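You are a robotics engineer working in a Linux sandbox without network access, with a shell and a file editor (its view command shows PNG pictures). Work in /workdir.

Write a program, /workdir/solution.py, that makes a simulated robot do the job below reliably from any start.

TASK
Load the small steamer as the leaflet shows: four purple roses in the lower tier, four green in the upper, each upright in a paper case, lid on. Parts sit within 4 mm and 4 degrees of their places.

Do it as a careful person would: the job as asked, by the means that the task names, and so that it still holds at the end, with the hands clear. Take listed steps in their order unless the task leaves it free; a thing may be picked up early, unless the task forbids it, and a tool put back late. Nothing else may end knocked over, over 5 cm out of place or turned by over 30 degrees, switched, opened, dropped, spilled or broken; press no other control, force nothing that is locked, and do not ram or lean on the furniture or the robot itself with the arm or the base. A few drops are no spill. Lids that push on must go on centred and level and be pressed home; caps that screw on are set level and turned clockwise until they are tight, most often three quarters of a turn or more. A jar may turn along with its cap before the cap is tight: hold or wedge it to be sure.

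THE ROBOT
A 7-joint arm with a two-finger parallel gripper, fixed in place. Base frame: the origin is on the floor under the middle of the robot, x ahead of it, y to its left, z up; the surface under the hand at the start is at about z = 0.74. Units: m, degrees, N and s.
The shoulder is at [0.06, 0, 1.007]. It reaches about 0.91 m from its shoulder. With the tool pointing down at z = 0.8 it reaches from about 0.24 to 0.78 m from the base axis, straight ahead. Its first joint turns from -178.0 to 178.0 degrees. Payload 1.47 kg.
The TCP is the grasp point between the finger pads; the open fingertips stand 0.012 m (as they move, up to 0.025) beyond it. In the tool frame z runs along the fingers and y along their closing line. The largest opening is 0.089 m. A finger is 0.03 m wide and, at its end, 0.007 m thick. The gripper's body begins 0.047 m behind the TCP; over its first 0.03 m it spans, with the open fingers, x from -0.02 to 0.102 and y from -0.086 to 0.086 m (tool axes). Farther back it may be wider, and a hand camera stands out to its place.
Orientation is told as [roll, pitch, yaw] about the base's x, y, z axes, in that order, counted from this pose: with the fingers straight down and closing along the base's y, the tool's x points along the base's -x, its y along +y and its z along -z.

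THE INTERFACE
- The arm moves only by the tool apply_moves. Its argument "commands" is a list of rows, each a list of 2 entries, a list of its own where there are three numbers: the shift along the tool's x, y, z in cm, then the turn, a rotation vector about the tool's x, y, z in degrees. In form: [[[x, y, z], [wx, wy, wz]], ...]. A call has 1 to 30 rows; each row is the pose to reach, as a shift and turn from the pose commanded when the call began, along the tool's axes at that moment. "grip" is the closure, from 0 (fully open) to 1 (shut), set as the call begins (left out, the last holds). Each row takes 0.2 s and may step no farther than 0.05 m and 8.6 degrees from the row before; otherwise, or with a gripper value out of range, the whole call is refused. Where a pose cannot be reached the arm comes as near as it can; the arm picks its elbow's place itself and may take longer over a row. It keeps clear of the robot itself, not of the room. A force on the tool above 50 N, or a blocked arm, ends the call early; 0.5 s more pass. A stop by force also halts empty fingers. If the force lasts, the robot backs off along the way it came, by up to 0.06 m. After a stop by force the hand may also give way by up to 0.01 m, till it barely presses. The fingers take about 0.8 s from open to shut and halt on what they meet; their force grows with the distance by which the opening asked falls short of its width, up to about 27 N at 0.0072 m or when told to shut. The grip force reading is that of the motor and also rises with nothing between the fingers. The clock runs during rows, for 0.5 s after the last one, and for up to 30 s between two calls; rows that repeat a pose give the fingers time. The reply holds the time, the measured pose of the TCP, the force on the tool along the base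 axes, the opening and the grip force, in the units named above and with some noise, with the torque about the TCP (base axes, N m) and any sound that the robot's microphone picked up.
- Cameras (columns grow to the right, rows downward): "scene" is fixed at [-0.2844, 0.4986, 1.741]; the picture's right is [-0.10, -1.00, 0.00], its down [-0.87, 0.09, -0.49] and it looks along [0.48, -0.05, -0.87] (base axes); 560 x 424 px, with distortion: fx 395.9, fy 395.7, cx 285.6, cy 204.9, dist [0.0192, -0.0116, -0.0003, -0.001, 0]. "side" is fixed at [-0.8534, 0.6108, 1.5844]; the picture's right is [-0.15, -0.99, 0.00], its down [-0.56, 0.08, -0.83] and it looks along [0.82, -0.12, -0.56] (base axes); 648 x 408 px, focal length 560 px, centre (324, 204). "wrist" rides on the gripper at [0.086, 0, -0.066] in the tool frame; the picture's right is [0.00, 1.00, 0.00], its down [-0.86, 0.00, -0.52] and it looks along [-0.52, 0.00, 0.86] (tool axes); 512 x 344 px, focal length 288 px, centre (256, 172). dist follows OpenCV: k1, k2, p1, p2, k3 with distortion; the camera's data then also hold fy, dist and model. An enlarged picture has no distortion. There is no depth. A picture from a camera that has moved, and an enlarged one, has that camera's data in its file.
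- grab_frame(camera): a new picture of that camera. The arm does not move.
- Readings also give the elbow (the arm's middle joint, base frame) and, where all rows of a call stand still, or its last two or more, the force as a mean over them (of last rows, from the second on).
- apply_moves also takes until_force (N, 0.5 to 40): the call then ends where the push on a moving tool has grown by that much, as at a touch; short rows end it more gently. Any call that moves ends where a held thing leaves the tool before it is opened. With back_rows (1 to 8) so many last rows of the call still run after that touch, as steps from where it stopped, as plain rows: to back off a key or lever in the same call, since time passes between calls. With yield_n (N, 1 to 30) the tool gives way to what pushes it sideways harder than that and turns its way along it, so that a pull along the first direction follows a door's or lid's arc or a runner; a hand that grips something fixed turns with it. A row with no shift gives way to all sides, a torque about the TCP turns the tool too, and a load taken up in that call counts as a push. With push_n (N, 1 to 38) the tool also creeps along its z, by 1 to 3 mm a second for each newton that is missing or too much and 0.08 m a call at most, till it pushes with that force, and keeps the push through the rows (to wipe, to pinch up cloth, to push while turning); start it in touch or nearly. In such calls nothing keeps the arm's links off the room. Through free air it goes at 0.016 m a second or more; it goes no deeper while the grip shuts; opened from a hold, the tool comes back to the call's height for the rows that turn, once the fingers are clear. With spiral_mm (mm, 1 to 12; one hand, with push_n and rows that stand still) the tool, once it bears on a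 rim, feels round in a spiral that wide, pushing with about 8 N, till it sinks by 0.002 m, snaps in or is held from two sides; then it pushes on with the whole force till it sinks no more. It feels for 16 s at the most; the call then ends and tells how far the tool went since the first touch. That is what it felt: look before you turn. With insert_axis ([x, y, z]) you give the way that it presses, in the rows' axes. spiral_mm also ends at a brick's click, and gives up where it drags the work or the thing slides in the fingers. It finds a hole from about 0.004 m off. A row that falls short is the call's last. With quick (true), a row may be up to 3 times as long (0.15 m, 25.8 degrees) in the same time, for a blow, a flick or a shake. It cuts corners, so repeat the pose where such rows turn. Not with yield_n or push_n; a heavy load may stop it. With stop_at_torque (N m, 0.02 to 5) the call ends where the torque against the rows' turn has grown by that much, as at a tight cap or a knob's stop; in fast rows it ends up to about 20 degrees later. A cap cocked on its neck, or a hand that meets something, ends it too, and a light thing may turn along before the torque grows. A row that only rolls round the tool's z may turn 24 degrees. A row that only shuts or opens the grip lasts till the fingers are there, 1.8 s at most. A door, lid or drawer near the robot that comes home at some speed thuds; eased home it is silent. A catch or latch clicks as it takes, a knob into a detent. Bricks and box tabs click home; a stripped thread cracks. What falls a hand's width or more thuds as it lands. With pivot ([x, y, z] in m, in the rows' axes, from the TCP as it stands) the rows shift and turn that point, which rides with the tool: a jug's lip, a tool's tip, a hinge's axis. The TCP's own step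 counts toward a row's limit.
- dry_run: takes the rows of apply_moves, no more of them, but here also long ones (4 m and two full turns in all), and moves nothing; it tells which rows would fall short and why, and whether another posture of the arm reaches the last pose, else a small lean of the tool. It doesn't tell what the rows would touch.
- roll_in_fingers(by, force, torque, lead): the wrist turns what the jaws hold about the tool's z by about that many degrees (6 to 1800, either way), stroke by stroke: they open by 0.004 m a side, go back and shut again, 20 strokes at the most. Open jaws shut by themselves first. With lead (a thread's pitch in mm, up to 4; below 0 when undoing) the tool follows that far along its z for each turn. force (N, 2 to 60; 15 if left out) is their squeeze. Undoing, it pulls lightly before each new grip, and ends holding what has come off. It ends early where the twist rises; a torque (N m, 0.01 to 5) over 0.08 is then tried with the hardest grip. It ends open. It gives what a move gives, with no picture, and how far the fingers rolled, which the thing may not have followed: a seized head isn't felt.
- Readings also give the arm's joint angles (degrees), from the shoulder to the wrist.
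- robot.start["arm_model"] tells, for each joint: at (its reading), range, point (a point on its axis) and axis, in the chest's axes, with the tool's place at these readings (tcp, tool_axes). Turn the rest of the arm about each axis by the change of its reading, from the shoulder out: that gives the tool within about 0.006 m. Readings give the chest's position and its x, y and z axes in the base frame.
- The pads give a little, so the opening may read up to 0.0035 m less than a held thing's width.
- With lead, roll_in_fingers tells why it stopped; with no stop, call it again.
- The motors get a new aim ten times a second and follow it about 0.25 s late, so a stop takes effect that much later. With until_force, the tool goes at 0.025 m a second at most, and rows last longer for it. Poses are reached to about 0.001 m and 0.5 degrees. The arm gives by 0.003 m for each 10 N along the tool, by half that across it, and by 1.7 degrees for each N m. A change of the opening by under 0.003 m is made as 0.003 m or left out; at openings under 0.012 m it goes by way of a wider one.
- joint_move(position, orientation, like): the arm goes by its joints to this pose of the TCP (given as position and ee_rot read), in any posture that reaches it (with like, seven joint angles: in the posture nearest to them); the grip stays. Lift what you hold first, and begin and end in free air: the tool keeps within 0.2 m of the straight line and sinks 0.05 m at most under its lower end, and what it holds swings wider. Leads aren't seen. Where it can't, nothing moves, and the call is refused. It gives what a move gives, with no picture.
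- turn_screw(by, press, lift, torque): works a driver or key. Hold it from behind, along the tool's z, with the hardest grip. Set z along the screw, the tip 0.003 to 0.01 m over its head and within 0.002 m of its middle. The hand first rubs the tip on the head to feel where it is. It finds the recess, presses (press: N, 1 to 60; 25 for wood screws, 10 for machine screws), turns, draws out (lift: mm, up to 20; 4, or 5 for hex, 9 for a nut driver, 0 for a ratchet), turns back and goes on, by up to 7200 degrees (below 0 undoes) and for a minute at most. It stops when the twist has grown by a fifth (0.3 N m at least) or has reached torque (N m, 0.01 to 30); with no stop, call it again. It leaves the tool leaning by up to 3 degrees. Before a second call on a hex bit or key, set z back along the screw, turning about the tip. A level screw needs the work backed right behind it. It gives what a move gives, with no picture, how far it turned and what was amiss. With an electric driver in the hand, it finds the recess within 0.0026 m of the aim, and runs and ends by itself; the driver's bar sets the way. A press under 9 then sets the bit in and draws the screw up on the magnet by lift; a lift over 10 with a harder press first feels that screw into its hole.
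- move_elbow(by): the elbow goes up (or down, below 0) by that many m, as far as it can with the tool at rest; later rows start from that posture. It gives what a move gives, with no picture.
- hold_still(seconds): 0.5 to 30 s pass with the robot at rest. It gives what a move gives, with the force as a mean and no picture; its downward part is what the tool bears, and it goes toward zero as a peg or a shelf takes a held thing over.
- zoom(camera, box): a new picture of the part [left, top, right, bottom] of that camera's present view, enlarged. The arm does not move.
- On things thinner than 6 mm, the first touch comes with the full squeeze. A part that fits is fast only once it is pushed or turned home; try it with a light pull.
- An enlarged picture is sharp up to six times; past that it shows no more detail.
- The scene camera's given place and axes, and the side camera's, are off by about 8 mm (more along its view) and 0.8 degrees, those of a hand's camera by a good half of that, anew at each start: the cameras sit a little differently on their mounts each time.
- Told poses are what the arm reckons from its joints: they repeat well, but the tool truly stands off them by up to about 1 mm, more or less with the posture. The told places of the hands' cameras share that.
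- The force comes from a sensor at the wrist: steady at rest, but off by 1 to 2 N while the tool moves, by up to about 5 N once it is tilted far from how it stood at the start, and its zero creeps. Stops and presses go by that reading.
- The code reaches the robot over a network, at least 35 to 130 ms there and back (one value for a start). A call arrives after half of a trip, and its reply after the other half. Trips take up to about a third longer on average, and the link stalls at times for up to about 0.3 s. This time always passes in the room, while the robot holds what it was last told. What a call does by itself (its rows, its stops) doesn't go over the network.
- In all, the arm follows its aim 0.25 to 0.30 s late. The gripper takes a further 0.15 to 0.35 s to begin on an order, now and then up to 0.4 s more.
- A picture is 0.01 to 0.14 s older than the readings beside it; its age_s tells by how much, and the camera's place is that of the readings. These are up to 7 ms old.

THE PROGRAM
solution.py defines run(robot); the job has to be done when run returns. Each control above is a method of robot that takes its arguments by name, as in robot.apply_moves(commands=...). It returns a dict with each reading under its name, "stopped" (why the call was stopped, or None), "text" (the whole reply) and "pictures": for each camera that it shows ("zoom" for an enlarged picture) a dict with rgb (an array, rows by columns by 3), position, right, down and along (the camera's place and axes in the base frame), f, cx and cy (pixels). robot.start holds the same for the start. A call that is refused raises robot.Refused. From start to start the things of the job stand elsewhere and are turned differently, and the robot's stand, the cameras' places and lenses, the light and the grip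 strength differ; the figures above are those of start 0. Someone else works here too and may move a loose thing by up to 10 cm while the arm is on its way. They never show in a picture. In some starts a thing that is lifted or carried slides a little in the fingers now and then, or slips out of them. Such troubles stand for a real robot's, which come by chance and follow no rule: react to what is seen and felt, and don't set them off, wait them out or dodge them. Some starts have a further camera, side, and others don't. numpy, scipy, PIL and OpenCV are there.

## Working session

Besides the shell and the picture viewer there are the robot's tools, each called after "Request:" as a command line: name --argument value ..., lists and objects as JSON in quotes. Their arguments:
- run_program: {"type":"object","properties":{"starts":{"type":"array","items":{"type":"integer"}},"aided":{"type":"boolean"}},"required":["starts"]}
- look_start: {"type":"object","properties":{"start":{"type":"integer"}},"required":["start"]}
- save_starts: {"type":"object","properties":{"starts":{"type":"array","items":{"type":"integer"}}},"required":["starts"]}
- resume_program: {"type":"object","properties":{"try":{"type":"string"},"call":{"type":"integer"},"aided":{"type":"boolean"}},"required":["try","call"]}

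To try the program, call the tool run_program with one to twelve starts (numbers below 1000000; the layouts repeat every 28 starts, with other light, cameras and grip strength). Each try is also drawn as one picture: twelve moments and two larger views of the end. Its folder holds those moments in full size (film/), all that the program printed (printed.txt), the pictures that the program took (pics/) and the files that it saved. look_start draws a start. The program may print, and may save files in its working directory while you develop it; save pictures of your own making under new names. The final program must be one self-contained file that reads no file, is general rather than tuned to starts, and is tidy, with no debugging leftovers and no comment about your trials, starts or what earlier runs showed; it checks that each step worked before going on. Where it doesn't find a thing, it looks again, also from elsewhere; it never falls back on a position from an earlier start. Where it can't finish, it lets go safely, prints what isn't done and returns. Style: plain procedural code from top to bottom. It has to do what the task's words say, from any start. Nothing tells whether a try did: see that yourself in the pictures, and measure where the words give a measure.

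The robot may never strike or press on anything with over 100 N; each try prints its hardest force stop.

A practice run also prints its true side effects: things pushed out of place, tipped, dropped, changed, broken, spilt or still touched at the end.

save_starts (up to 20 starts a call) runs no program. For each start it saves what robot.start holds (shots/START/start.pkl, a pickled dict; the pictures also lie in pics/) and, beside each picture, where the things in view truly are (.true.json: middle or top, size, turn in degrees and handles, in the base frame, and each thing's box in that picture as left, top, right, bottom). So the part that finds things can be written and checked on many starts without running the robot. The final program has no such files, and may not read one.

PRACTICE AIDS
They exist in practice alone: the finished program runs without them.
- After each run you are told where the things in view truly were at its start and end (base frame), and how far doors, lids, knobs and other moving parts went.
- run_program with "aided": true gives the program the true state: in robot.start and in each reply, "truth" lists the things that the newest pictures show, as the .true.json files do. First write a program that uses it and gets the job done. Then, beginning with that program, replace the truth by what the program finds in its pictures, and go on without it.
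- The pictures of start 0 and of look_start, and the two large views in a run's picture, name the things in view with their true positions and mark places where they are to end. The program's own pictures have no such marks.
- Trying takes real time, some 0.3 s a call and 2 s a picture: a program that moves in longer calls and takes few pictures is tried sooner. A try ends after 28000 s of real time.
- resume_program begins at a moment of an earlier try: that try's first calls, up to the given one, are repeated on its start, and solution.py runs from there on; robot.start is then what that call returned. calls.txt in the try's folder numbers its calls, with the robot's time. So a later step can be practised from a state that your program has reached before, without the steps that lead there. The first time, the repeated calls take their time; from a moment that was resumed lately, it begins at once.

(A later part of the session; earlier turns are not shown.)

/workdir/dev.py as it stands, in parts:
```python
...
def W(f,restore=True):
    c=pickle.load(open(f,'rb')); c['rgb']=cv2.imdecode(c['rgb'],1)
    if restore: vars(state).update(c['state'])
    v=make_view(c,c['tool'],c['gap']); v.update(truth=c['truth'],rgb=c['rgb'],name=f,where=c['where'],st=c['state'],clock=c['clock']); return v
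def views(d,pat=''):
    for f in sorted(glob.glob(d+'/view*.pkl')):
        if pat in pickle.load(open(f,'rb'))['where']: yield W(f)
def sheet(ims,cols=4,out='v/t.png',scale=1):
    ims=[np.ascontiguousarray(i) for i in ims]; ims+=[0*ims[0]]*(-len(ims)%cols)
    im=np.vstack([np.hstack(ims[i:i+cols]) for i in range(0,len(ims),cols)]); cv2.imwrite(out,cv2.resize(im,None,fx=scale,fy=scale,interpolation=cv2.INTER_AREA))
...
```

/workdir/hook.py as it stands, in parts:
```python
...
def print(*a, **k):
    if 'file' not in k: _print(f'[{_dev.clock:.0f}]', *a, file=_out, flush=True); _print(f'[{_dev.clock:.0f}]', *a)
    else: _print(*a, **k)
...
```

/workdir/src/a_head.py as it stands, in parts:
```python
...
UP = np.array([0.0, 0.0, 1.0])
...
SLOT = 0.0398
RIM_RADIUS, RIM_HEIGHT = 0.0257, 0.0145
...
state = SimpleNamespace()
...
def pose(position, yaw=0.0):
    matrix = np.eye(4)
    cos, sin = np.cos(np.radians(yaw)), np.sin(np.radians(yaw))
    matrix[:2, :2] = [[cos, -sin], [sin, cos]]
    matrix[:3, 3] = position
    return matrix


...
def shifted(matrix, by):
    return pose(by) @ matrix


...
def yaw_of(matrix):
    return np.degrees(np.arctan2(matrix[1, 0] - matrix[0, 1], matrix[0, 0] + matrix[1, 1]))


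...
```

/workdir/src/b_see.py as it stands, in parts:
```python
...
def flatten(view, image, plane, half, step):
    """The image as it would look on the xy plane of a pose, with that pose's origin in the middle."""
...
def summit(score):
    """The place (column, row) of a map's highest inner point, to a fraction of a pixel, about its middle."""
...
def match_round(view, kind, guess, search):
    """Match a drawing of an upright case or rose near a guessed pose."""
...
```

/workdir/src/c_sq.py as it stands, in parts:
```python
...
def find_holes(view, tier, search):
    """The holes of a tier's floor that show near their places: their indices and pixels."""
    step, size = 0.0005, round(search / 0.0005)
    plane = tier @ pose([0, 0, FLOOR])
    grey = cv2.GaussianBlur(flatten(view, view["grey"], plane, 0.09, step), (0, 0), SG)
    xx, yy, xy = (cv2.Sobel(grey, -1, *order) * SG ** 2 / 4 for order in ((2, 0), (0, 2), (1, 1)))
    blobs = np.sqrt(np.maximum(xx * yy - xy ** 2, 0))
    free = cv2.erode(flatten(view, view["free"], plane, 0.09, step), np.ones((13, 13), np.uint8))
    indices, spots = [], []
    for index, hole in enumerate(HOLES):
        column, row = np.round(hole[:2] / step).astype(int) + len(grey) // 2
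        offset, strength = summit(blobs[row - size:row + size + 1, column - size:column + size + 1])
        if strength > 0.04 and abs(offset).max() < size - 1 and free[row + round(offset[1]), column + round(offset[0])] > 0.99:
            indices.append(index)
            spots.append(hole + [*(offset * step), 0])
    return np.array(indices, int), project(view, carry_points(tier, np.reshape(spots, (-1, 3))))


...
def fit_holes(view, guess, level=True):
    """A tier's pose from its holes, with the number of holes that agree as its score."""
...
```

```bash
cd /workdir && cat src/f_job.py hook.py dev.py show.py
```

```text
# ---------------------------------------------------------------- handling

def others(thing=None):
    return [other for other in state.things + state.stack + state.inside if other is not thing]


def held_pose():
    return state.tool @ state.held["grasp"]


def check_hold(view=None):
    """Make sure that the thing taken up is still between the fingers."""
    if not state.held:
        return
    kind = state.held["kind"]
    if kind in ("purple", "green"):
        holding = match_round(view or look(), kind, held_pose(), 0.012)["score"] > 0.6
    else:
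        holding = state.gap > {"case": 0.0525, "tier": 0.0012, "lid": 0.015}[kind]
    if not holding:
        state.held = None
        raise Trouble("the " + NAMES[kind] + " is not in the hand")


def grasp(thing, tool, grip):
    """Go down round a thing and close the fingers on it."""
    settle(shifted(tool, UP * (state.tool[2, 3] - tool[2, 3])))
    if lower(tool) > 0.002:
        forget(thing)
        raise Trouble("something is in the way of the fingers")
    set_gap(CLOSED[thing["kind"]])
    state.held = {"kind": thing["kind"], "grasp": np.linalg.inv(grip), "from": thing["pose"]}
    state.inside = [other for other in state.inside if other is not thing]
    forget(thing)


def release():
    set_gap(LOOSE[state.held["kind"]])
    state.held = None
    rise()


def put_down(spot):
    """Set what is held on a free spot of the table."""
    kind = state.held["kind"]
    tool = spot @ np.linalg.inv(state.held["grasp"])
    travel(shifted(tool, UP * 0.04))
    lower(tool)
    release()
    state.things.append({"kind": kind, "pose": spot, "score": 0.0})


# ---------------------------------------------------------------- tiers and lid

def square_grips(kind):
    """The ways to hold a tier (by a plain wall) or the lid (by its knob), as (cost, tool in its frame)."""
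    if kind == "lid":
        return [((tilt / 25) ** 2, hand_pose(UP * 0.052, heading, tilt) @ pose([0, 0, -fingertip(0.03)]))
                for heading, tilt in product(range(0, 360, 15), (0, 8, 15, 22))]
    wall = (WALL_IN + WALL_OUT) / 2
    return [((tilt / 25) ** 2, hand_pose([0, side * wall, HEIGHT[kind] - 0.005], heading, tilt))
            for side, heading, tilt in product((1, -1), (0, 180), (0, 8, 15, 22, 30))]


def plan_square(thing, seat):
    """The best grip, the hand's pose for taking the thing, and the seat as the thing is to be turned."""
    kind, plans = thing["kind"], []
    for cost, grip in square_grips(kind):
        place = (thing["pose"] @ grip)[:3, 3]
        tool = within_reach(thing["pose"] @ grip) if kind == "lid" else leaned_on_wall(thing["pose"], grip)
        cost += (step_between(thing["pose"] @ grip, tool)[1] ** 2).sum() / 50 + strain(tool, LOOSE[kind], others(thing))
        for yaw in range(0, 360, 90 if kind == "lid" else 180):
            turned = seat @ pose([0, 0, 0], yaw)
            plans.append((cost + strain(turned @ grip, LOOSE[kind], []), grip, tool, turned))
    cost, *plan = min(plans, key=lambda plan: plan[0])
    if cost == np.inf:
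        raise Trouble("there is no way to take the " + kind)
    return plan


def leaned_on_wall(tier, grip):
    """The pinch on a tier's wall, leaned across that wall as far as the arm's reach demands."""
    for lean in sorted(range(-25, 26), key=abs):
        tool = tier @ pose(grip[:3, 3]) @ turn([lean, 0, 0]) @ pose(-grip[:3, 3]) @ grip
        if wrist(tool)[0] < REACH - 0.005:
            break
    return tool


def take_square(thing, seat):
    """Pick up a tier or the lid. Gives the seat, turned as suits the grip."""
    kind = thing["kind"]
    grip, tool, seat = plan_square(thing, seat)
    travel(shifted(tool, UP * 0.055), LOOSE[kind])
    view = look()
    seen = fit_edges([view], kind, thing["pose"], 0.012)
    if seen["score"] < 0.2 or apart(seen["pose"], thing["pose"]) > 0.005:
        raise Trouble("the " + kind + " has moved")
    exact = fit_holes(view, seen["pose"])["pose"] if kind == "tier" else seen["pose"]
    grasp(thing, exact @ between(thing["pose"], tool), grip)
    move(shifted(state.tool, UP * 0.03))
    check_hold()
    return seat


def seat_square(seat):
    """Carry the held tier or lid to its seat and set it in."""
    travel(shifted(seat, UP * 0.03) @ np.linalg.inv(state.held["grasp"]))
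    view = look()
    check_hold()
    if state.held["kind"] == "tier":
        seen = fit_holes(view, held_pose(), level=False)
        if seen["score"] < 8:
            raise Trouble("the tier has shifted in the fingers")
        state.held["grasp"] = between(state.tool, seen["pose"])
    tool = seat @ np.linalg.inv(state.held["grasp"])
    settle(shifted(tool, UP * 0.016))
    if lower(shifted(tool, -UP * 0.001), 5) > 0.014:
        raise Trouble("something is in the way on the steamer")
    release()


def seat_on(part):
    return shifted(part["pose"], UP * (HEIGHT[part["kind"]] - NESTING))


def stack_tier():
    tier = locate("tier")
    if state.stack:
        inspect()
    else:
        pan = locate("pan")
        measure(pan)
    measure(tier)
    seat = take_square(tier, seat_on(state.stack[-1] if state.stack else pan))
    if not state.stack:
        forget(pan)
        state.stack.append(pan)
    seat_square(seat)
    seen = fit_holes(look_at(seat[:3, 3] + UP * FLOOR, distance=0.22), seat, level=False)
    print("tier", seen["score"], between(seat, seen["pose"])[:3, 3] * 1000, slant_of(seen["pose"]))
    state.stack.append({"kind": "tier", "pose": pose([*seen["pose"][:2, 3], seat[2, 3]], yaw_of(seen["pose"]))})
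    state.inside = []


def put_lid():
    lid = locate("lid")
    inspect()
    measure(lid)
    seat = take_square(lid, shifted(state.stack[-1]["pose"], UP * (HEIGHT["tier"] - 0.0115)))
    seat_square(seat)
    state.stack.append({"kind": "lid", "pose": seat})
    views = [look_at(seat[:3, 3] + UP * 0.02, heading, tilt=25) for heading in (-45, 45)]
    seen = fit_edges(views, "lid", seat, 0.008, 0.012)
    print("lid", seen["score"], between(seat, seen["pose"])[:3, 3] * 1000)


# ---------------------------------------------------------------- cases and roses

def inspect():
    """Look into the top tier: where it stands, and what stands in it."""
    tier = state.stack[-1]
    view = look_at(tier["pose"][:3, 3] + UP * FLOOR, distance=0.22)
    seen = fit_holes(view, tier["pose"])
    if seen["score"] < 8:
        raise Trouble("the tier is not where it was")
    tier["pose"] = seen["pose"]


def slots():
    """The four places in the top tier, the farthest first."""
    places = [state.stack[-1]["pose"] @ pose([x, y, FLOOR]) for x, y in product((SLOT, -SLOT), repeat=2)]
    return sorted(places, key=lambda place: -radius(place[:3, 3]))


def release_spot(kind, spot, grip):
    """Where a thing is let go: a rose a little above its case, so that the fingers clear the rim."""
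    lowest = carry_points(grip, hand_points(0.04))[:, 2].min()
    return spot if kind == "case" else shifted(spot, UP * (HEIGHT["case"] + 0.001 - lowest))


def plan_round(things, spot):
    """Which of the things to bring to the spot, and how: (thing, grip, taking pose, placing pose)."""
    kind = things[0]["kind"]
    around = [other for other in others() if apart(other["pose"], spot) > 0.02 or other["kind"] not in WIDTH]
    endings = []
    for cost, grip in round_grips(kind):
        effort, tool = best_heading(release_spot(kind, spot, grip), grip, LOOSE[kind], around)
        if effort < np.inf:
            endings.append((cost + effort, grip, tool))
    plans = []
    for thing, (cost, grip, placing) in product(things, endings):
        effort, taking = best_heading(thing["pose"], grip, WIDE[kind], others(thing))
        plans.append((cost + effort - 25 * radius(thing["pose"][:3, 3]), thing, grip, taking, placing))
    cost, *plan = min(plans, key=lambda plan: plan[0], default=[np.inf])
    if cost == np.inf:
        raise Trouble("there is no way to take a " + NAMES[kind])
    return plan


def take_round(thing, grip, tool):
    kind = thing["kind"]
    travel(shifted(tool, UP * 0.045), WIDE[kind])
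    seen = match_round(look(), kind, thing["pose"], 0.012)
    if seen["score"] < 0.3:
        forget(thing)
        take_stock(look_at(thing["pose"][:3, 3], distance=0.3), WIDTH)
        raise Trouble("the " + NAMES[kind] + " has moved")
    tool = shifted(tool, (seen["pose"] - thing["pose"])[:3, 3])
    thing["pose"] = seen["pose"]
    grasp(thing, tool, grip)
    view = look()
    move(shifted(state.tool, UP * 0.03))
    check_hold()


def set_round(tool):
    """Carry the held case or rose over the tier, aim by the tier's holes and set it down."""
    tier = state.stack[-1]
    travel(raised(tool, safe_level()))
    view = look()
    check_hold(view)
    seen = fit_holes(view, tier["pose"])
    if seen["score"] >= 8:
        tool = shifted(tool, (seen["pose"] @ between(tier["pose"], tool) - tool)[:3, 3])
    settle(raised(tool, safe_level() - 0.018))
    if lower(tool, 3) > 0.012:
        raise Trouble("something is in the way in the tier")
    release()


def fill(kind):
    for index in range(4):
        spot = slots()[index]
        if any(other["kind"] == kind and apart(other["pose"], spot) < 0.02 for other in state.inside):
            continue
        locate(kind)
        thing, grip, taking, placing = plan_round(known(kind), spot)
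        take_round(thing, grip, taking)
        set_round(placing)
        state.inside.append({"kind": kind, "pose": spot})
        inspect()


# ---------------------------------------------------------------- the job

def recover():
    """Put back what the hand holds and bring the arm into its plain posture."""
    if state.held:
        put_down(state.held["from"])
    rise()
    if abs(state.joints[2]) > 70 or abs(state.joints[4]) > 100:
        take_posture()


def persist(step, *arguments):
    """Carry out a step, starting it anew when something goes wrong."""
    for _ in range(7):
        try:
            recover()
            return step(*arguments)
        except Trouble as trouble:
            print("Trying again:", trouble)
    return step(*arguments)


def run(robot):
    vars(state).update(robot=robot, mount=np.eye(4), held=None, things=[], stack=[], inside=[], seen=[], shades=[])
    note(robot.start)
    take_posture()
    persist(calibrate)
    search({"pan": 1, "tier": 2, "lid": 1, "case": 8, "purple": 4, "green": 4})
    for colour in ("purple", "green"):
        persist(stack_tier)
        persist(fill, "case")
        persist(fill, colour)
    persist(put_lid)
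    take_posture()


# ---- development only
import pickle as _pk, sys as _sys, time as _time
np.set_printoptions(precision=2, suppress=True, linewidth=200)
_log = []; _out = open('log.txt', 'w'); _dev = SimpleNamespace(clock=0, truth=None, t0=_time.time())
def _say(*a): print(f'[{_dev.clock:.0f}]', *a, file=_out, flush=True)
def _stack():
    f, n = _sys._getframe(2), []
    while f and f.f_code.co_name != 'run':
        if f.f_code.co_name[0] not in '_<' and f.f_code.co_name not in ('persist', 'glide', 'send'): n.append(f.f_code.co_name)
        f = f.f_back
    return '/'.join(n[::-1])
_note = note
def note(reply):
    _dev.clock = reply['clock']; _dev.reply = reply
    return _note(reply)
_send = send
def send(poses, gap=None, **o):
    r = _send(poses, gap, **o)
    _say(_stack(), len(poses), 'p', to_polar(state.tool)[[0, 3]].round(), (to_polar(state.tool)[1:3] * 1000).round(), 'err', ((state.tool - poses[-1])[:3, 3] * 1000).round(1), round(miss(poses[-1])[1], 1), 'gap', state.gap, state.squeeze, 'F', _dev.reply['ft_force'], 'q', np.round(state.joints).astype(int), r or '', _dev.reply.get('sound', _dev.reply.get('sounds', '')))
    return r
def look():
    r = state.robot.grab_frame(camera="wrist"); p = r["pictures"]["wrist"]
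    rec = dict(p, rgb=cv2.imencode('.png', np.asarray(p['rgb']))[1], tool=state.tool, gap=state.gap, truth=r.get('truth'), where=_stack(), clock=_dev.clock,
               state={k: v for k, v in vars(state).items() if k not in ('robot', 'shades')})
    _pk.dump(rec, open(f'view{len(_log):03d}.pkl', 'wb')); _say('VIEW', len(_log), rec['where']); _log.append(1)
    return make_view(p, state.tool, state.gap)
_print = print
def print(*a, **k):
    if 'file' not in k: _print(f'[{_dev.clock:.0f}]', *a, file=_out, flush=True); _print(f'[{_dev.clock:.0f}]', *a)
    else: _print(*a, **k)
_run = run
def run(robot):
    try: _run(robot)
    finally: print('end; real', round(_time.time() - _dev.t0), 'views', len(_log))
import glob,pickle,json,sys,time,numpy as np,cv2
src=''.join(open(f).read() for f in sorted(glob.glob('/workdir/src/*.py')))
exec(compile(src,'sol','exec'),globals())
np.set_printoptions(precision=2,suppress=True,linewidth=200)
def setm(m):
    state.mount=pose(m[:3])@turn(np.degrees(m[3:6]))
def V(f):
    c=pickle.load(open(f,'rb')); T=pose(c['tp']); T[:3,:3]=c['tR']
    v=make_view(c,T,c['gap']); v['truth']=c['truth']; v['rgb']=c['rgb']; v['name']=f; return v
def white(vs):
    state.white=np.median(np.concatenate([v['colour'][v['grey']>np.median(v['grey'])][::20] for v in vs]),0)
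def alltruth(vs):
    d={}
    for v in vs:
        for t in v['truth'] or []: d[(t['name'],*np.round(t['centre'],2))]=t
    return list(d.values())
KN={'case':'case','purple':'purple','green':'green','tier':'tier','pan':'pan'}
def old():
    for d in sorted(glob.glob('runs/009*')):
        state.mount=pickle.load(open(d+'/M.pk','rb')); vs=[V(f) for f in sorted(glob.glob(d+'/s*.pkl'))]; white(vs); yield d,vs
def W(f,restore=True):
    c=pickle.load(open(f,'rb')); c['rgb']=cv2.imdecode(c['rgb'],1)
    if restore: vars(state).update(c['state'])
    v=make_view(c,c['tool'],c['gap']); v.update(truth=c['truth'],rgb=c['rgb'],name=f,where=c['where'],st=c['state'],clock=c['clock']); return v
def views(d,pat=''):
    for f in sorted(glob.glob(d+'/view*.pkl')):
        if pat in pickle.load(open(f,'rb'))['where']: yield W(f)
def sheet(ims,cols=4,out='v/t.png',scale=1):
    ims=[np.ascontiguousarray(i) for i in ims]; ims+=[0*ims[0]]*(-len(ims)%cols)
    im=np.vstack([np.hstack(ims[i:i+cols]) for i in range(0,len(ims),cols)]); cv2.imwrite(out,cv2.resize(im,None,fx=scale,fy=scale,interpolation=cv2.INTER_AREA))
def pic(v,txt=''):
    im=v['rgb'][:,:,::-1].copy(); cv2.putText(im,v['name'][-7:-4]+' '+v['where'][-30:]+' '+txt,(2,12),0,0.45,(0,0,255),1); return im
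def draw(v,im,P,kind,col=(0,255,0)):
    if kind in WIDTH:
        a=np.linspace(0,6.28,30); r,z=(RIM_RADIUS,RIM_HEIGHT) if kind=='case' else (0.021,0.01)
        cv2.polylines(im,[np.round(project(v,carry_points(P,np.c_[r*np.cos(a),r*np.sin(a),0*a+z]))*16).astype(np.int32)],True,col,1,cv2.LINE_AA,4)
    else:
        for e in project(v,carry_points(P,edges_of(kind))): cv2.line(im,*[tuple(np.round(p*16).astype(int).clip(-30000,30000).tolist()) for p in e],col,1,cv2.LINE_AA,4)
    return im
from dev import *
d=sys.argv[1]; ims=[]
for a in sys.argv[2:]:
    if a[0].isdigit() and '_' in a: d='runs/'+a; continue
    ims+=[pic(W(f'{d}/view{int(a):03d}.pkl'))] if a.isdigit() else [pic(v) for v in views(d,a)]
sheet(ims,4 if len(ims)>6 else 3,scale=1 if len(ims)<=12 else 0.75)
```

```bash
cd /workdir && ls runs | tail -12 && ls runs/021_start22 | head -8 && ls runs/021_start22 | wc -l && cat runs/021_start22/printed.txt | head -40 && grep VIEW runs/021_start22/log.txt | awk '{print $1,$3,$4}' | tr '\n' ';' | cut -c1-5000
```

```text
017_start23
017_start3
018_start23
019_start13
019_start23
019_start3
020_start23
020_start3
020_start41
021_start22
021_start3
021_start8
calls.txt
film
film.png
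log.txt
pics
printed.txt
solution.py
view000.pkl
84
[117] tier 33 [ 0.79 -1.11  0.68] 0.046807814343772555
[503] tier 41 [-0.97  0.41  0.64] 0.41194308799957857
[594] Trying again: the paper case is not in the hand
[646] Trying again: there is no way to take a paper case
[652] Trying again: there is no way to take a paper case
[652] Trying again: there is no way to take a paper case
[652] Trying again: there is no way to take a paper case
[652] Trying again: there is no way to take a paper case
[652] Trying again: there is no way to take a paper case
[652] end; real 831 views 77
Traceback (most recent call last):
  File "solution.py", line 1103, in run
    try: _run(robot)
         ~~~~^^^^^^^
  File "solution.py", line 1065, in run
    persist(fill, "case")
    ~~~~~~~^^^^^^^^^^^^^^
  File "solution.py", line 1054, in persist
    return step(*arguments)
  File "solution.py", line 1028, in fill
    thing, grip, taking, placing = plan_round(known(kind), spot)
                                   ~~~~~~~~~~^^^^^^^^^^^^^^^^^^^
  File "solution.py", line 987, in plan_round
    raise Trouble("there is no way to take a " + NAMES[kind])
<run_path>.Trouble: there is no way to take a paper case
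[8] 0 calibrate/locate/search;[12] 1 calibrate/measure/look_at;[17] 2 calibrate/measure/look_at;[22] 3 calibrate/look_at;[26] 4 calibrate/look_at;[29] 5 calibrate/look_at;[34] 6 calibrate/look_at;[39] 7 search;[44] 8 search;[49] 9 search;[54] 10 search;[59] 11 search;[64] 12 search;[69] 13 stack_tier/measure/look_at;[74] 14 stack_tier/measure/look_at;[79] 15 stack_tier/measure/look_at;[84] 16 stack_tier/measure/look_at;[88] 17 stack_tier/take_square;[107] 18 stack_tier/seat_square;[117] 19 stack_tier/look_at;[128] 20 fill/take_round;[137] 21 fill/take_round;[148] 22 fill/set_round;[163] 23 fill/inspect/look_at;[173] 24 fill/take_round;[183] 25 fill/take_round;[194] 26 fill/set_round;[207] 27 fill/inspect/look_at;[215] 28 fill/take_round;[222] 29 fill/take_round;[236] 30 fill/set_round;[254] 31 fill/inspect/look_at;[264] 32 fill/take_round;[270] 33 fill/take_round;[281] 34 fill/set_round;[298] 35 fill/inspect/look_at;[310] 36 fill/take_round;[318] 37 fill/take_round;[320] 38 fill/take_round/check_hold;[329] 39 fill/set_round;[344] 40 fill/inspect/look_at;[354] 41 fill/take_round;[361] 42 fill/take_round;[363] 43 fill/take_round/check_hold;[372] 44 fill/set_round;[373] 45 fill/set_round/settle/move/check_hold;[385] 46 fill/inspect/look_at;[393] 47 fill/take_round;[399] 48 fill/take_round;[402] 49 fill/take_round/check_hold;[410] 50 fill/set_round;[421] 51 fill/inspect/look_at;[429] 52 fill/take_round;[436] 53 fill/take_round;[438] 54 fill/take_round/check_hold;[447] 55 fill/set_round;[460] 56 fill/inspect/look_at;[462] 57 stack_tier/inspect/look_at;[466] 58 stack_tier/measure/look_at;[470] 59 stack_tier/measure/look_at;[478] 60 stack_tier/take_square;[495] 61 stack_tier/seat_square;[503] 62 stack_tier/look_at;[510] 63 fill/take_round;[518] 64 fill/take_round;[528] 65 fill/set_round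;[542] 66 fill/inspect/look_at;[549] 67 fill/take_round;[556] 68 fill/take_round;[566] 69 fill/set_round;[579] 70 fill/inspect/look_at;[586] 71 fill/take_round;[593] 72 fill/take_round;[603] 73 fill/take_round;[612] 74 fill/take_round;[628] 75 fill/set_round;[646] 76 fill/inspect/look_at;
```

View /workdir/start0/pics/000_scene.png

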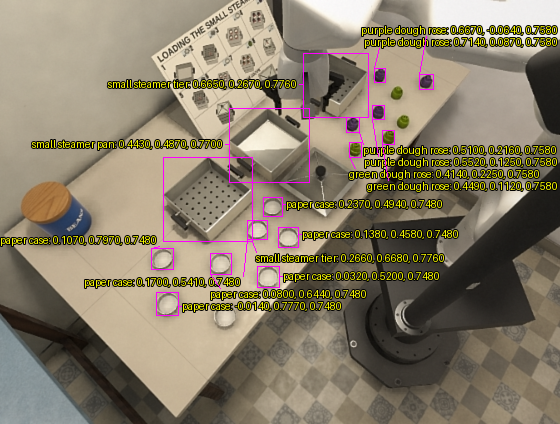

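```bash
cd /workdir && python show.py runs/021_start22 19 23 27 31 35 40 46 51 56 62 70 76
```

```text
(no output)
```

View /workdir/v/t.png

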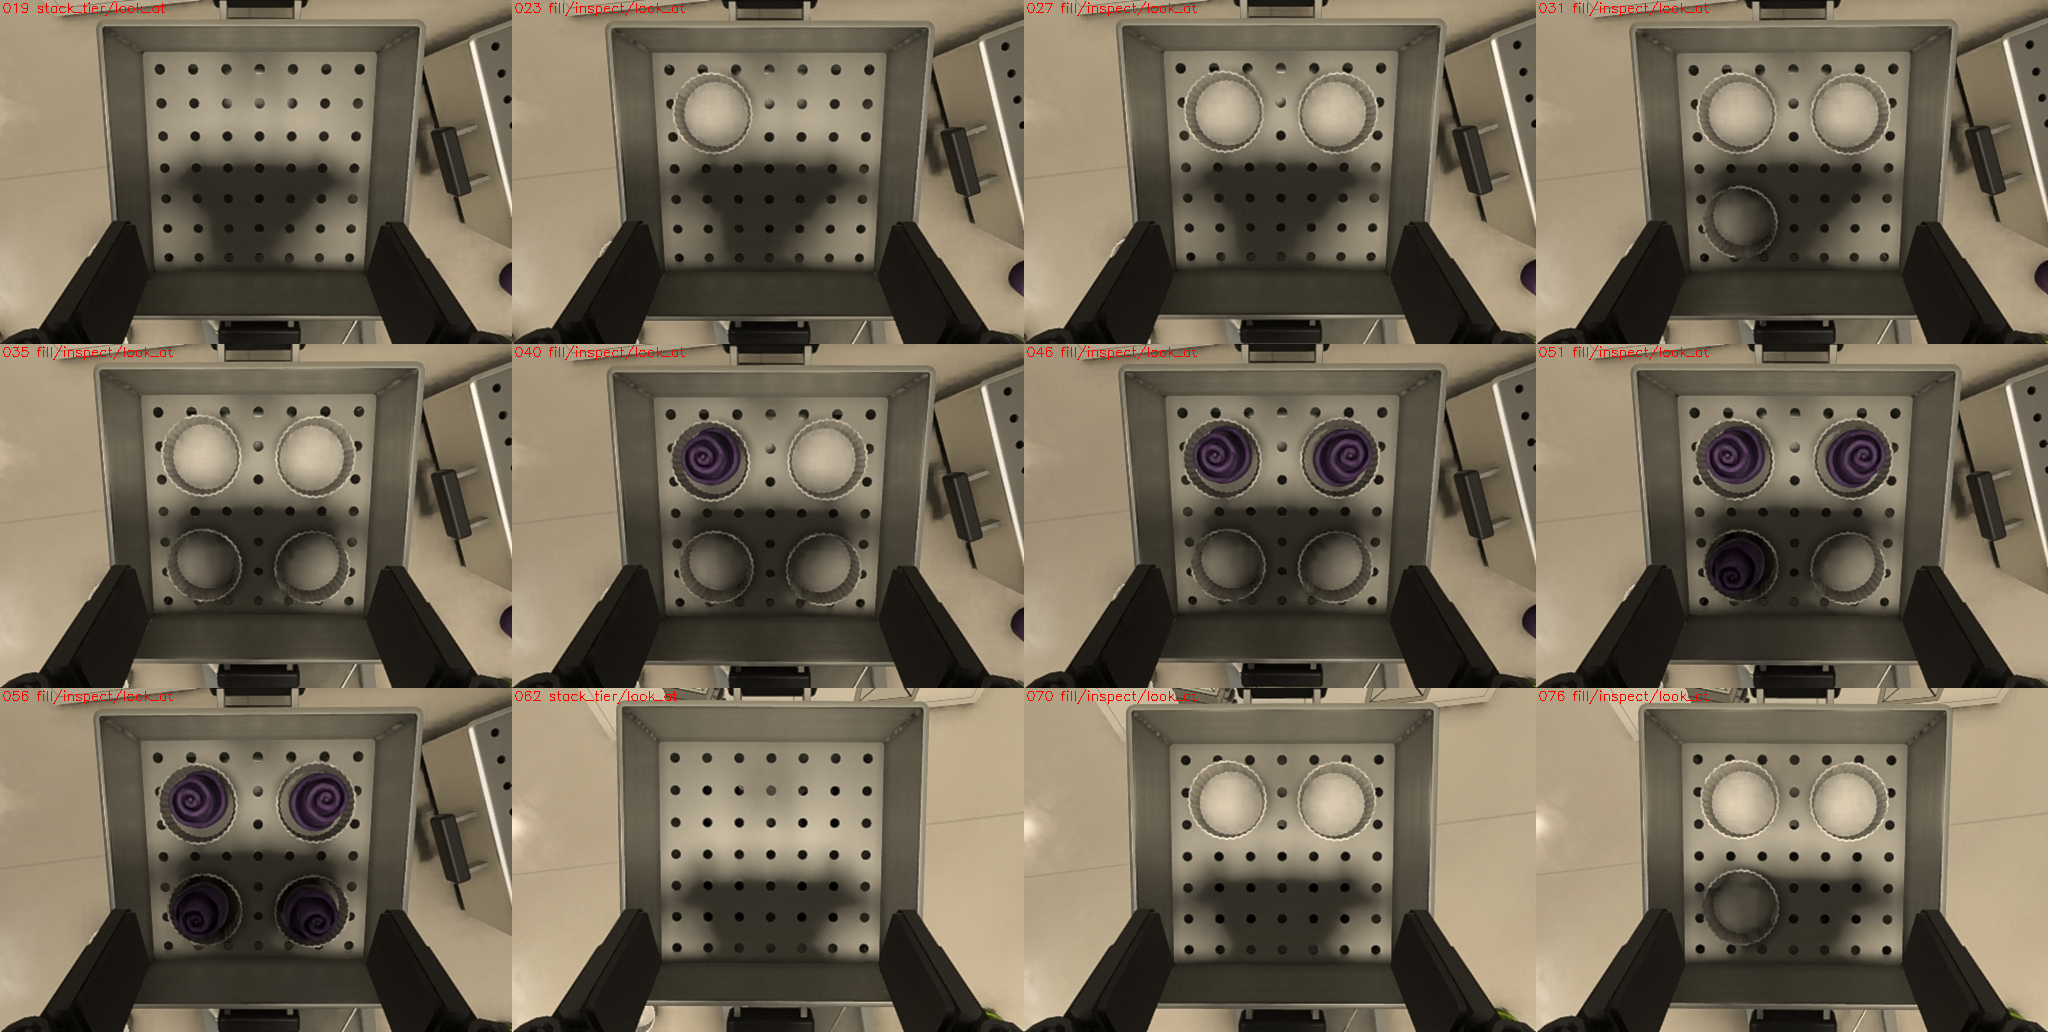

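```bash
cd /workdir && sed -i 's/^SG = 4$//; s/(0, 0), SG)/(0, 0), 6)/; s/\* SG \*\* 2 \/ 4 for/* 9 for/' src/c_sq.py && grep -n "SG" src/*.py; cat > t7.py <<'E'
from dev import *
def tpose(t): return pose(t['centre'],t.get('turn',t.get('yaw',0)) if np.isscalar(t.get('turn',0)) else 0)
v=W('runs/021_start22/view056.pkl'); 
for t in v['truth']: print(t)
E
python t7.py
```

```text
{'name': 'small steamer pan', 'centre': [0.628, -0.071, 0.77], 'size': [0.228, 0.17, 0.06], 'yaw': 173.0, 'tilt': 0, 'foot_top_z': [0.74, 0.8]}
{'name': 'small steamer tier', 'centre': [0.628, -0.072, 0.825], 'size': [0.228, 0.17, 0.072], 'yaw': 173.0, 'tilt': 0, 'foot_top_z': [0.789, 0.861]}
{'name': 'paper case', 'centre': [0.46, 0.11, 0.748], 'size': [0.056, 0.053, 0.017], 'yaw': -105.0, 'tilt': 0, 'foot_top_z': [0.74, 0.757]}
{'name': 'purple dough rose', 'centre': [0.585, -0.106, 0.825], 'size': [0.042, 0.042, 0.036], 'yaw': 28.0, 'tilt': 0, 'foot_top_z': [0.807, 0.843]}
{'name': 'paper case', 'centre': [0.671, -0.036, 0.812], 'size': [0.056, 0.053, 0.017], 'yaw': -3.0, 'tilt': 0, 'foot_top_z': [0.804, 0.821]}
{'name': 'purple dough rose', 'centre': [0.596, -0.027, 0.825], 'size': [0.042, 0.042, 0.036], 'yaw': -8.0, 'tilt': 0, 'foot_top_z': [0.807, 0.843]}
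{'name': 'paper case', 'centre': [0.545, 0.079, 0.748], 'size': [0.056, 0.053, 0.017], 'yaw': -8.0, 'tilt': 0, 'foot_top_z': [0.74, 0.757]}
{'name': 'purple dough rose', 'centre': [0.674, -0.036, 0.825], 'size': [0.042, 0.042, 0.036], 'yaw': -167.0, 'tilt': 0, 'foot_top_z': [0.807, 0.843]}
{'name': 'paper case', 'centre': [0.662, -0.116, 0.812], 'size': [0.056, 0.053, 0.017], 'yaw': -29.0, 'tilt': 0, 'foot_top_z': [0.804, 0.821]}
{'name': 'purple dough rose', 'centre': [0.663, -0.118, 0.825], 'size': [0.042, 0.042, 0.036], 'yaw': 22.0, 'tilt': 0, 'foot_top_z': [0.807, 0.843]}
{'name': 'small steamer tier', 'centre': [0.639, -0.328, 0.776], 'size': [0.228, 0.17, 0.072], 'yaw': -77.0, 'tilt': 0, 'foot_top_z': [0.74, 0.812]}
{'name': 'paper case', 'centre': [0.348, 0.051, 0.748], 'size': [0.056, 0.053, 0.017], 'yaw': -92.0, 'tilt': 0, 'foot_top_z': [0.74, 0.757]}
{'name': 'green dough rose', 'centre': [0.387, -0.236, 0.758], 'size': [0.042, 0.042, 0.036], 'yaw': 81.0, 'tilt': 0, 'foot_top_z': [0.74, 0.776]}
{'name': 'paper case', 'centre': [0.362, 0.158, 0.748], 'size': [0.056, 0.053, 0.017], 'yaw': -91.0, 'tilt': 0, 'foot_top_z': [0.74, 0.757]}
{'name': 'green dough rose', 'centre': [0.321, -0.326, 0.758], 'size': [0.042, 0.042, 0.036], 'yaw': 68.0, 'tilt': 0, 'foot_top_z': [0.74, 0.776]}
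{'name': 'paper case', 'centre': [0.596, -0.029, 0.812], 'size': [0.056, 0.053, 0.017], 'yaw': -10.0, 'tilt': 0, 'foot_top_z': [0.804, 0.821]}
```

```bash
cd /workdir && cat > t7.py <<'E'
from dev import *
def match_rim(view, guess, search):
    plane = guess @ pose([0, 0, RIM_HEIGHT]); step=0.0005
    grid = np.arange(-64, 65) * step
    ring = cv2.GaussianBlur((abs(np.hypot(grid, grid[:,None]) - RIM_RADIUS) < 0.0008).astype(np.float32),(0,0),1.0)
    ring /= ring.sum()
    grey = flatten(view, view["grey"], plane, grid[-1] + round(search / step) * step, step)
    ridge = np.clip(cv2.GaussianBlur(grey,(0,0),1) - cv2.GaussianBlur(grey,(0,0),3), -0.1, 0.1)*10
    offset, score = summit(cv2.matchTemplate(ridge, ring, cv2.TM_CCORR))
    return {"kind": "case", "pose": guess @ pose([*(offset * step), 0]), "score": score}
if __name__=='__main__':
  for v in views('runs/021_start22','inspect'):
    tier=fit_holes(v,state.stack[-1]['pose']); T=tier['pose']
    print(v['name'][-7:-4],tier['score'],T[:3,3]*1000,yaw_of(T))
    for x,y in product((SLOT,-SLOT),repeat=2):
        S=T@pose([x,y,0.015]); out=''
        for nm,r in (('rim',match_rim(v,S,0.012)),('case',match_round(v,'case',S,0.012)),('rose',match_round(v,'purple',shifted(S,UP*0.003),0.012))):
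            tr=[t for t in v['truth'] if (('rose' in t['name']) if nm=='rose' else ('case' in t['name'])) and np.linalg.norm(np.array(t['centre'])-S[:3,3])<0.03]
            out+=f" | {nm} {r['score']:.2f} {(r['pose']-S)[:2,3]*1000}"+(f" T{(np.array(tr[0]['centre'])-S[:3,3])[:2]*1000}" if tr and nm!='case' else '')
        print('   ',out)
E
python t7.py
```

```text
023 40 [628.68 -71.91 789.  ] -7.331582139065649
     | rim 0.20 [-0.28 -1.97] T[-0.23 -1.49] | case 0.51 [-0.3 -1.5] | rose 0.00 [-12.87  -9.94]
     | rim 0.23 [ -1.07 -11.51] | case 0.20 [ 6.39 -6.26] | rose 0.00 [-12.87  -9.94]
     | rim 0.19 [ 6.36 10.99] | case 0.06 [-10.81  11.05] | rose 0.00 [-12.82  -9.9 ]
     | rim 0.24 [ -9.88 -10.81] | case 0.06 [-13.28  -7.82] | rose 0.00 [-12.87  -9.93]
027 31 [628.95 -71.85 789.  ] -7.318574910500215
     | rim 0.17 [-0.27 -2.05] T[-0.5  -1.56] | case 0.52 [-0.35 -1.37] | rose 0.00 [-12.87  -9.94]
     | rim 0.19 [ -9.67 -10.53] T[-0.36  1.39] | case 0.50 [-1.21  1.68] | rose 0.00 [-12.87  -9.94]
     | rim 0.19 [ 6.3 11. ] | case 0.07 [-10.78  11.25] | rose 0.00 [-12.81  -9.9 ]
     | rim 0.24 [-10.46 -10.76] | case 0.03 [-13.33  -8.32] | rose 0.00 [-12.85  -9.93]
031 30 [628.65 -71.73 789.  ] -7.317867518727759
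     | rim 0.18 [-6.68 12.83] T[-0.19 -1.68] | case 0.51 [-0.26 -1.47] | rose 0.00 [-12.87  -9.94]
     | rim 0.18 [ -9.72 -10.65] T[-0.05  1.27] | case 0.50 [-1.17  1.68] | rose 0.00 [-12.87  -9.94]
     | rim 0.23 [ 2.75 -1.4 ] T[ 1.76 -1.82] | case 0.21 [2.29 0.07] | rose 0.00 [-12.85  -9.93]
     | rim 0.23 [-10.26 -10.77] | case 0.03 [-13.3   -7.89] | rose 0.00 [-12.88  -9.95]
035 21 [629.   -71.72 789.  ] -7.347708391651045
     | rim 0.19 [-0.48 -1.96] T[-0.56 -1.67] | case 0.50 [-0.47 -1.35] | rose 0.00 [-12.88  -9.93]
     | rim 0.17 [ -9.84 -10.62] T[-0.38  1.28] | case 0.51 [-1.13  1.78] | rose 0.00 [-12.88  -9.93]
     | rim 0.19 [ 2.73 -1.48] T[ 1.39 -1.85] | case 0.22 [1.83 0.2 ] | rose 0.00 [-12.79  -9.87]
     | rim 0.16 [ -7.3  -11.16] | case 0.19 [-0.29 -0.34] | rose 0.00 [-12.82  -9.89]
040 23 [628.94 -71.76 789.  ] -7.337079740414133
     | rim 0.28 [ 1.7  -5.78] T[-2.5   1.36] | case 0.10 [ -8.52 -10.79] | rose 0.87 [1.09 1.18] T[0.5  1.36]
     | rim 0.18 [-0.74  2.51] T[-0.33  1.31] | case 0.49 [-1.1   1.71] | rose 0.00 [-12.87  -9.94]
     | rim 0.20 [ 2.81 -1.37] T[ 1.45 -1.8 ] | case 0.21 [1.7  0.22] | rose 0.00 [-12.83  -9.9 ]
     | rim 0.19 [ -7.26 -11.16] | case 0.20 [-0.3  -0.36] | rose 0.00 [-12.86  -9.93]
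046 20 [628.91 -71.61 789.  ] -7.3718411425288535
     | rim 0.26 [ 1.62 -5.75] T[-2.49  1.25] | case 0.12 [-9.64 -9.19] | rose 0.87 [1.24 1.3 ] T[0.51 1.25]
     | rim 0.28 [3.72 5.46] T[-1.27  0.19] | case 0.12 [-1.87  1.51] | rose 0.86 [ 0.2  -1.69] T[-0.27 -1.81]
     | rim 0.20 [ 2.7  -1.63] T[ 1.46 -1.97] | case 0.21 [1.68 0.23] | rose 0.00 [-12.88  -9.93]
     | rim 0.17 [ -6.8  -11.22] | case 0.18 [-0.32 -0.47] | rose 0.00 [-12.91  -9.95]
051 22 [628.98 -71.54 789.  ] -7.34765213514144
     | rim 0.26 [7.26 0.11] T[-2.55  1.15] | case 0.10 [ -8.43 -11.01] | rose 0.87 [1.13 1.19] T[0.45 1.15]
     | rim 0.28 [3.78 5.5 ] T[-1.37  0.1 ] | case 0.12 [-1.84  1.7 ] | rose 0.86 [ 0.2 -1.7] T[-0.37 -1.9 ]
     | rim 0.30 [-3.53 12.55] T[ 1.4  -2.03] | case 0.20 [  8.93 -10.15] | rose 0.93 [0.93 3.13] T[ 1.4  -0.03]
     | rim 0.16 [ -7.07 -10.86] | case 0.20 [-0.19 -0.26] | rose 0.00 [-12.85  -9.91]
056 20 [628.9  -71.88 789.  ] -7.319343738908089
     | rim 0.27 [ 1.72 -5.78] T[-2.44  1.47] | case 0.11 [ -9.04 -10.45] | rose 0.87 [1.23 1.3 ] T[0.56 1.47]
     | rim 0.28 [3.63 5.48] T[-1.3   0.42] | case 0.13 [-1.89  1.6 ] | rose 0.87 [ 0.14 -1.7 ] T[-0.3  -1.58]
     | rim 0.29 [-3.99 12.61] T[ 1.51 -1.67] | case 0.20 [ 8.76 -9.98] | rose 0.93 [0.86 3.36] T[1.51 0.33]
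     | rim 0.29 [-4.77 -6.95] | case 0.13 [ 9.59 11.03] | rose 0.92 [-1.89  1.16] T[0.65 0.28]
057 22 [628.88 -71.84 789.  ] -7.300737273179896
     | rim 0.29 [ 1.72 -5.79] T[-2.41  1.42] | case 0.11 [-9.59 -9.71] | rose 0.87 [1.28 1.36] T[0.59 1.42]
     | rim 0.28 [3.57 5.49] T[-1.3   0.37] | case 0.12 [-1.92  1.67] | rose 0.87 [ 0.14 -1.66] T[-0.3  -1.63]
     | rim 0.28 [-4.13 12.63] T[ 1.54 -1.7 ] | case 0.20 [  8.41 -10.26] | rose 0.93 [1.03 3.48] T[1.54 0.3 ]
     | rim 0.30 [-7.   -5.22] | case 0.10 [11.13 10.77] | rose 0.92 [-1.79  1.34] T[0.66 0.26]
066 40 [629.9  -72.49 850.  ] 172.32775587351014
     | rim 0.23 [ -9.05 -10.67] | case 0.07 [13.4  10.22] | rose 0.04 [12.65  9.64]
     | rim 0.20 [-5.06 12.79] | case 0.11 [ 10.25 -12.76] | rose 0.00 [13.16 10.03]
     | rim 0.26 [ 10.33 -13.17] | case 0.17 [ 5.41 -6.51] | rose 0.07 [-2.19 11.95]
     | rim 0.20 [-1.54 -1.93] T[-1.66 -1.64] | case 0.51 [-1.24 -1.8 ] | rose 0.00 [12.93  9.86]
070 35 [629.76 -72.75 850.  ] 172.3405269839412
     | rim 0.22 [ -8.6  -10.95] | case 0.09 [13.38 10.21] | rose 0.00 [13.2  10.07]
     | rim 0.21 [-3.78  5.66] | case 0.11 [ 10.18 -13.35] | rose 0.04 [13.17 10.05]
     | rim 0.19 [-11.48 -10.5 ] T[-0.9  2.5] | case 0.53 [-1.65  2.56] | rose 0.00 [12.97  9.89]
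     | rim 0.20 [-1.46 -2.05] T[-1.51 -1.39] | case 0.50 [-1.21 -1.84] | rose 0.00 [12.94  9.87]
076 28 [629.79 -72.5  850.  ] 172.35536045821834
     | rim 0.23 [ -8.73 -10.82] | case 0.07 [13.4  10.23] | rose 0.04 [12.65  9.65]
     | rim 0.24 [ 4.46 -2.91] T[ 2.36 -3.24] | case 0.38 [ 4.16 -2.47] | rose 0.00 [13.17 10.05]
     | rim 0.19 [-11.44 -10.4 ] T[-0.94  2.24] | case 0.54 [-1.71  2.59] | rose 0.00 [12.96  9.9 ]
     | rim 0.21 [-1.4 -2.1] T[-1.53 -1.65] | case 0.51 [-1.3  -1.81] | rose 0.00 [12.93  9.87]
```

```bash
cd /workdir && cat > t8.py <<'E'
from dev import *
ims=[]
for n in (35,56,76):
    v=W(f'runs/021_start22/view{n:03d}.pkl'); T=fit_holes(v,state.stack[-1]['pose'])['pose']
    g=flatten(v,v['grey'],T@pose([0,0,0.015+RIM_HEIGHT]),0.08,0.00025)
    g=np.clip((g-cv2.GaussianBlur(g,(0,0),30))*200+128,0,255).astype(np.uint8)
    ims.append(g)
sheet(ims,3)
E
python t8.py
```

```text
(no output)
```

View /workdir/v/t.png

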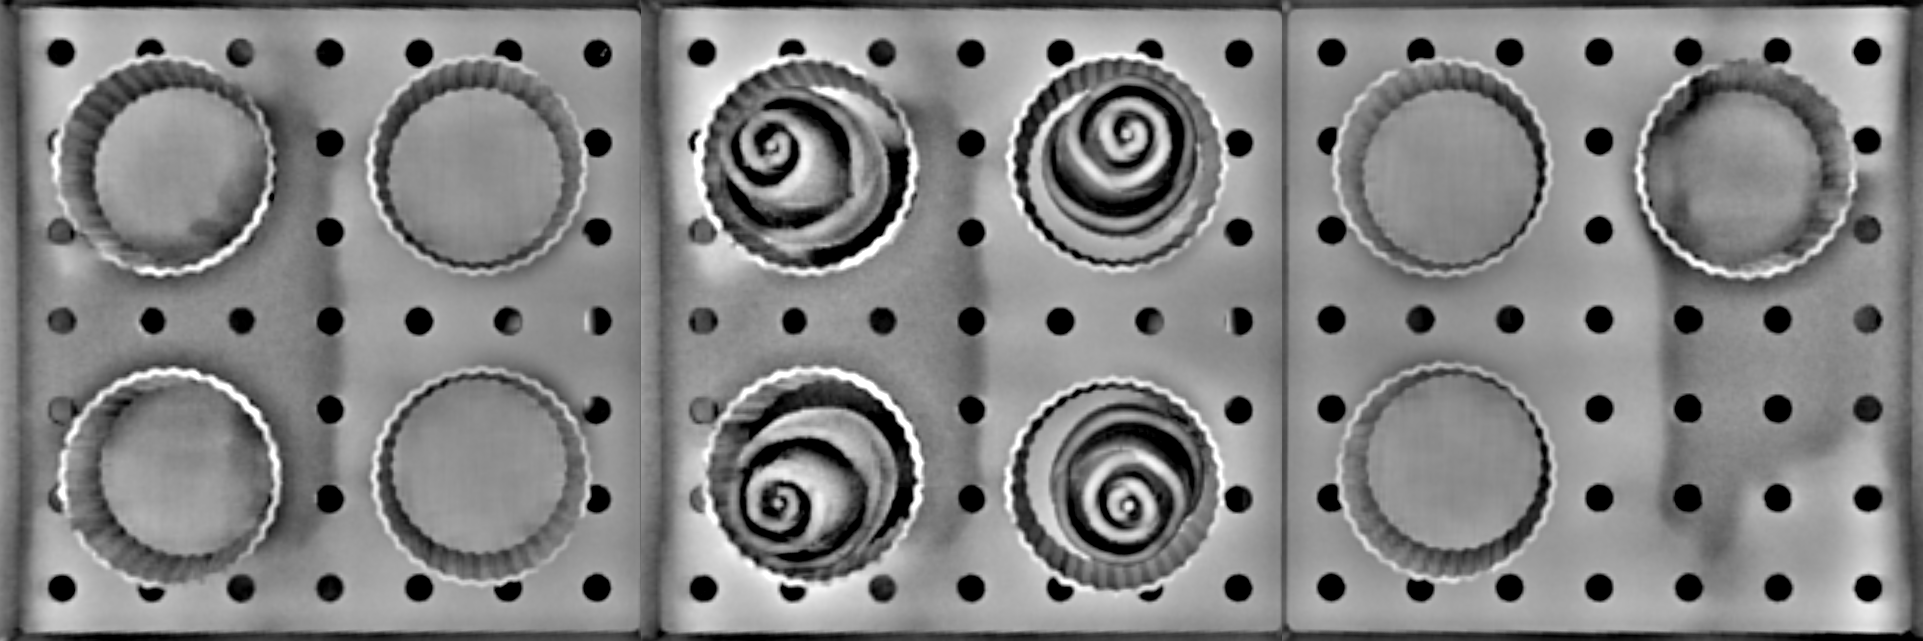

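```bash
cd /workdir && cat > t7.py <<'E'
from dev import *
def match_rim(view, guess, search, R=0.0263, H=0.0165):
    plane = guess @ pose([0, 0, H]); step=0.0005
    grid = np.arange(-60, 61) * step
    ring = np.exp(-((np.hypot(grid, grid[:,None]) - R) / 0.0009)**2).astype(np.float32)
    ring /= ring.sum()
    grey = cv2.GaussianBlur(flatten(view, view["grey"], plane, grid[-1] + round(search / step) * step, step),(0,0),0.7)
    ridge = np.clip(cv2.morphologyEx(grey, cv2.MORPH_TOPHAT, cv2.getStructuringElement(cv2.MORPH_ELLIPSE,(7,7))), 0, 0.08)/0.08
    offset, score = summit(cv2.matchTemplate(ridge, ring, cv2.TM_CCORR))
    return {"kind": "case", "pose": guess @ pose([*(offset * step), 0]), "score": score}
if __name__=='__main__':
  for v in views('runs/021_start22','inspect'):
    tier=fit_holes(v,state.stack[-1]['pose']); T=tier['pose']; out=''
    for x,y in product((SLOT,-SLOT),repeat=2):
        S=T@pose([x,y,0.015]); Rs=np.arange(0.025,0.028,0.0002)
        best=Rs[np.argmax([match_rim(v,S,0.012,R)['score'] for R in Rs])]
        r=match_rim(v,S,0.012)
        tr=[t for t in v['truth'] if 'case' in t['name'] and np.linalg.norm(np.array(t['centre'])-S[:3,3])<0.03]
        out+=f" | {best*1000:.1f} {r['score']:.2f} {((r['pose']-S)[:2,3]*1000).round(1)}"+(f" T{((np.array(tr[0]['centre'])-S[:3,3])[:2]*1000).round(1)}" if tr else '')
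    print(v['name'][-7:-4],out)
E
python t7.py
```

```text
023  | 26.6 0.79 [ 0.1 -1.2] T[-0.2 -1.5] | 26.6 0.07 [ 6.4 -5.2] | 27.0 0.11 [-5.3 -6.5] | 26.6 0.10 [-2.1 -4.2]
027  | 26.6 0.81 [ 0.2 -1.2] T[-0.5 -1.6] | 26.6 0.76 [-0.5  1.4] T[-0.4  1.4] | 27.6 0.11 [-1.   4.7] | 26.6 0.12 [-2.2 -4.1]
031  | 26.6 0.81 [ 0.2 -1.2] T[-0.2 -1.7] | 26.6 0.79 [-0.5  1.5] T[-0.1  1.3] | 26.4 0.76 [ 2.8 -0.7] T[ 1.8 -1.8] | 26.6 0.11 [-2.1 -4.1]
035  | 26.6 0.80 [ 0.  -1.2] T[-0.6 -1.7] | 26.6 0.76 [-0.6  1.5] T[-0.4  1.3] | 26.4 0.80 [ 2.7 -0.8] T[ 1.4 -1.8] | 26.6 0.76 [1.4 0.8]
040  | 26.6 0.69 [-1.5  1.2] T[-2.5  1.4] | 26.6 0.80 [-0.5  1.5] T[-0.3  1.3] | 26.4 0.81 [ 2.7 -0.8] T[ 1.4 -1.8] | 26.6 0.76 [1.4 0.9]
046  | 26.6 0.67 [-1.4  1.2] T[-2.5  1.2] | 26.8 0.62 [-0.8  0.9] T[-1.3  0.2] | 26.6 0.77 [ 2.7 -0.8] T[ 1.5 -2. ] | 26.4 0.74 [1.5 0.9]
051  | 26.6 0.67 [-1.4  1.2] T[-2.5  1.2] | 26.8 0.66 [-0.9  1. ] T[-1.4  0.1] | 26.6 0.71 [ 3.2 -1.5] T[ 1.4 -2. ] | 26.6 0.77 [1.5 1. ]
056  | 26.6 0.67 [-1.5  1.3] T[-2.4  1.5] | 26.8 0.62 [-0.9  1. ] T[-1.3  0.4] | 26.6 0.69 [ 3.1 -1.4] T[ 1.5 -1.7] | 26.8 0.67 [1.8 1.3]
057  | 26.6 0.66 [-1.4  1.3] T[-2.4  1.4] | 26.8 0.60 [-0.9  1.1] T[-1.3  0.4] | 26.8 0.68 [ 3.2 -1.5] T[ 1.5 -1.7] | 27.0 0.62 [1.9 1.3]
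066  | 25.2 0.11 [-12.2  -1.2] | 25.0 0.14 [-3.   5.2] | 25.0 0.07 [ 4.6 -4.9] | 26.6 0.83 [-0.7 -1.8] T[-1.7 -1.6]
070  | 25.0 0.11 [-4.2 -3.7] | 26.6 0.14 [-2.9  4.8] | 26.6 0.78 [-1.   2.3] T[-0.9  2.5] | 26.4 0.84 [-0.7 -1.9] T[-1.5 -1.4]
076  | 26.8 0.12 [-5.4  8.5] | 26.4 0.74 [ 4.2 -2.6] T[ 2.4 -3.2] | 26.6 0.78 [-1.1  2.3] T[-0.9  2.2] | 26.6 0.82 [-0.6 -1.8] T[-1.5 -1.7]
```

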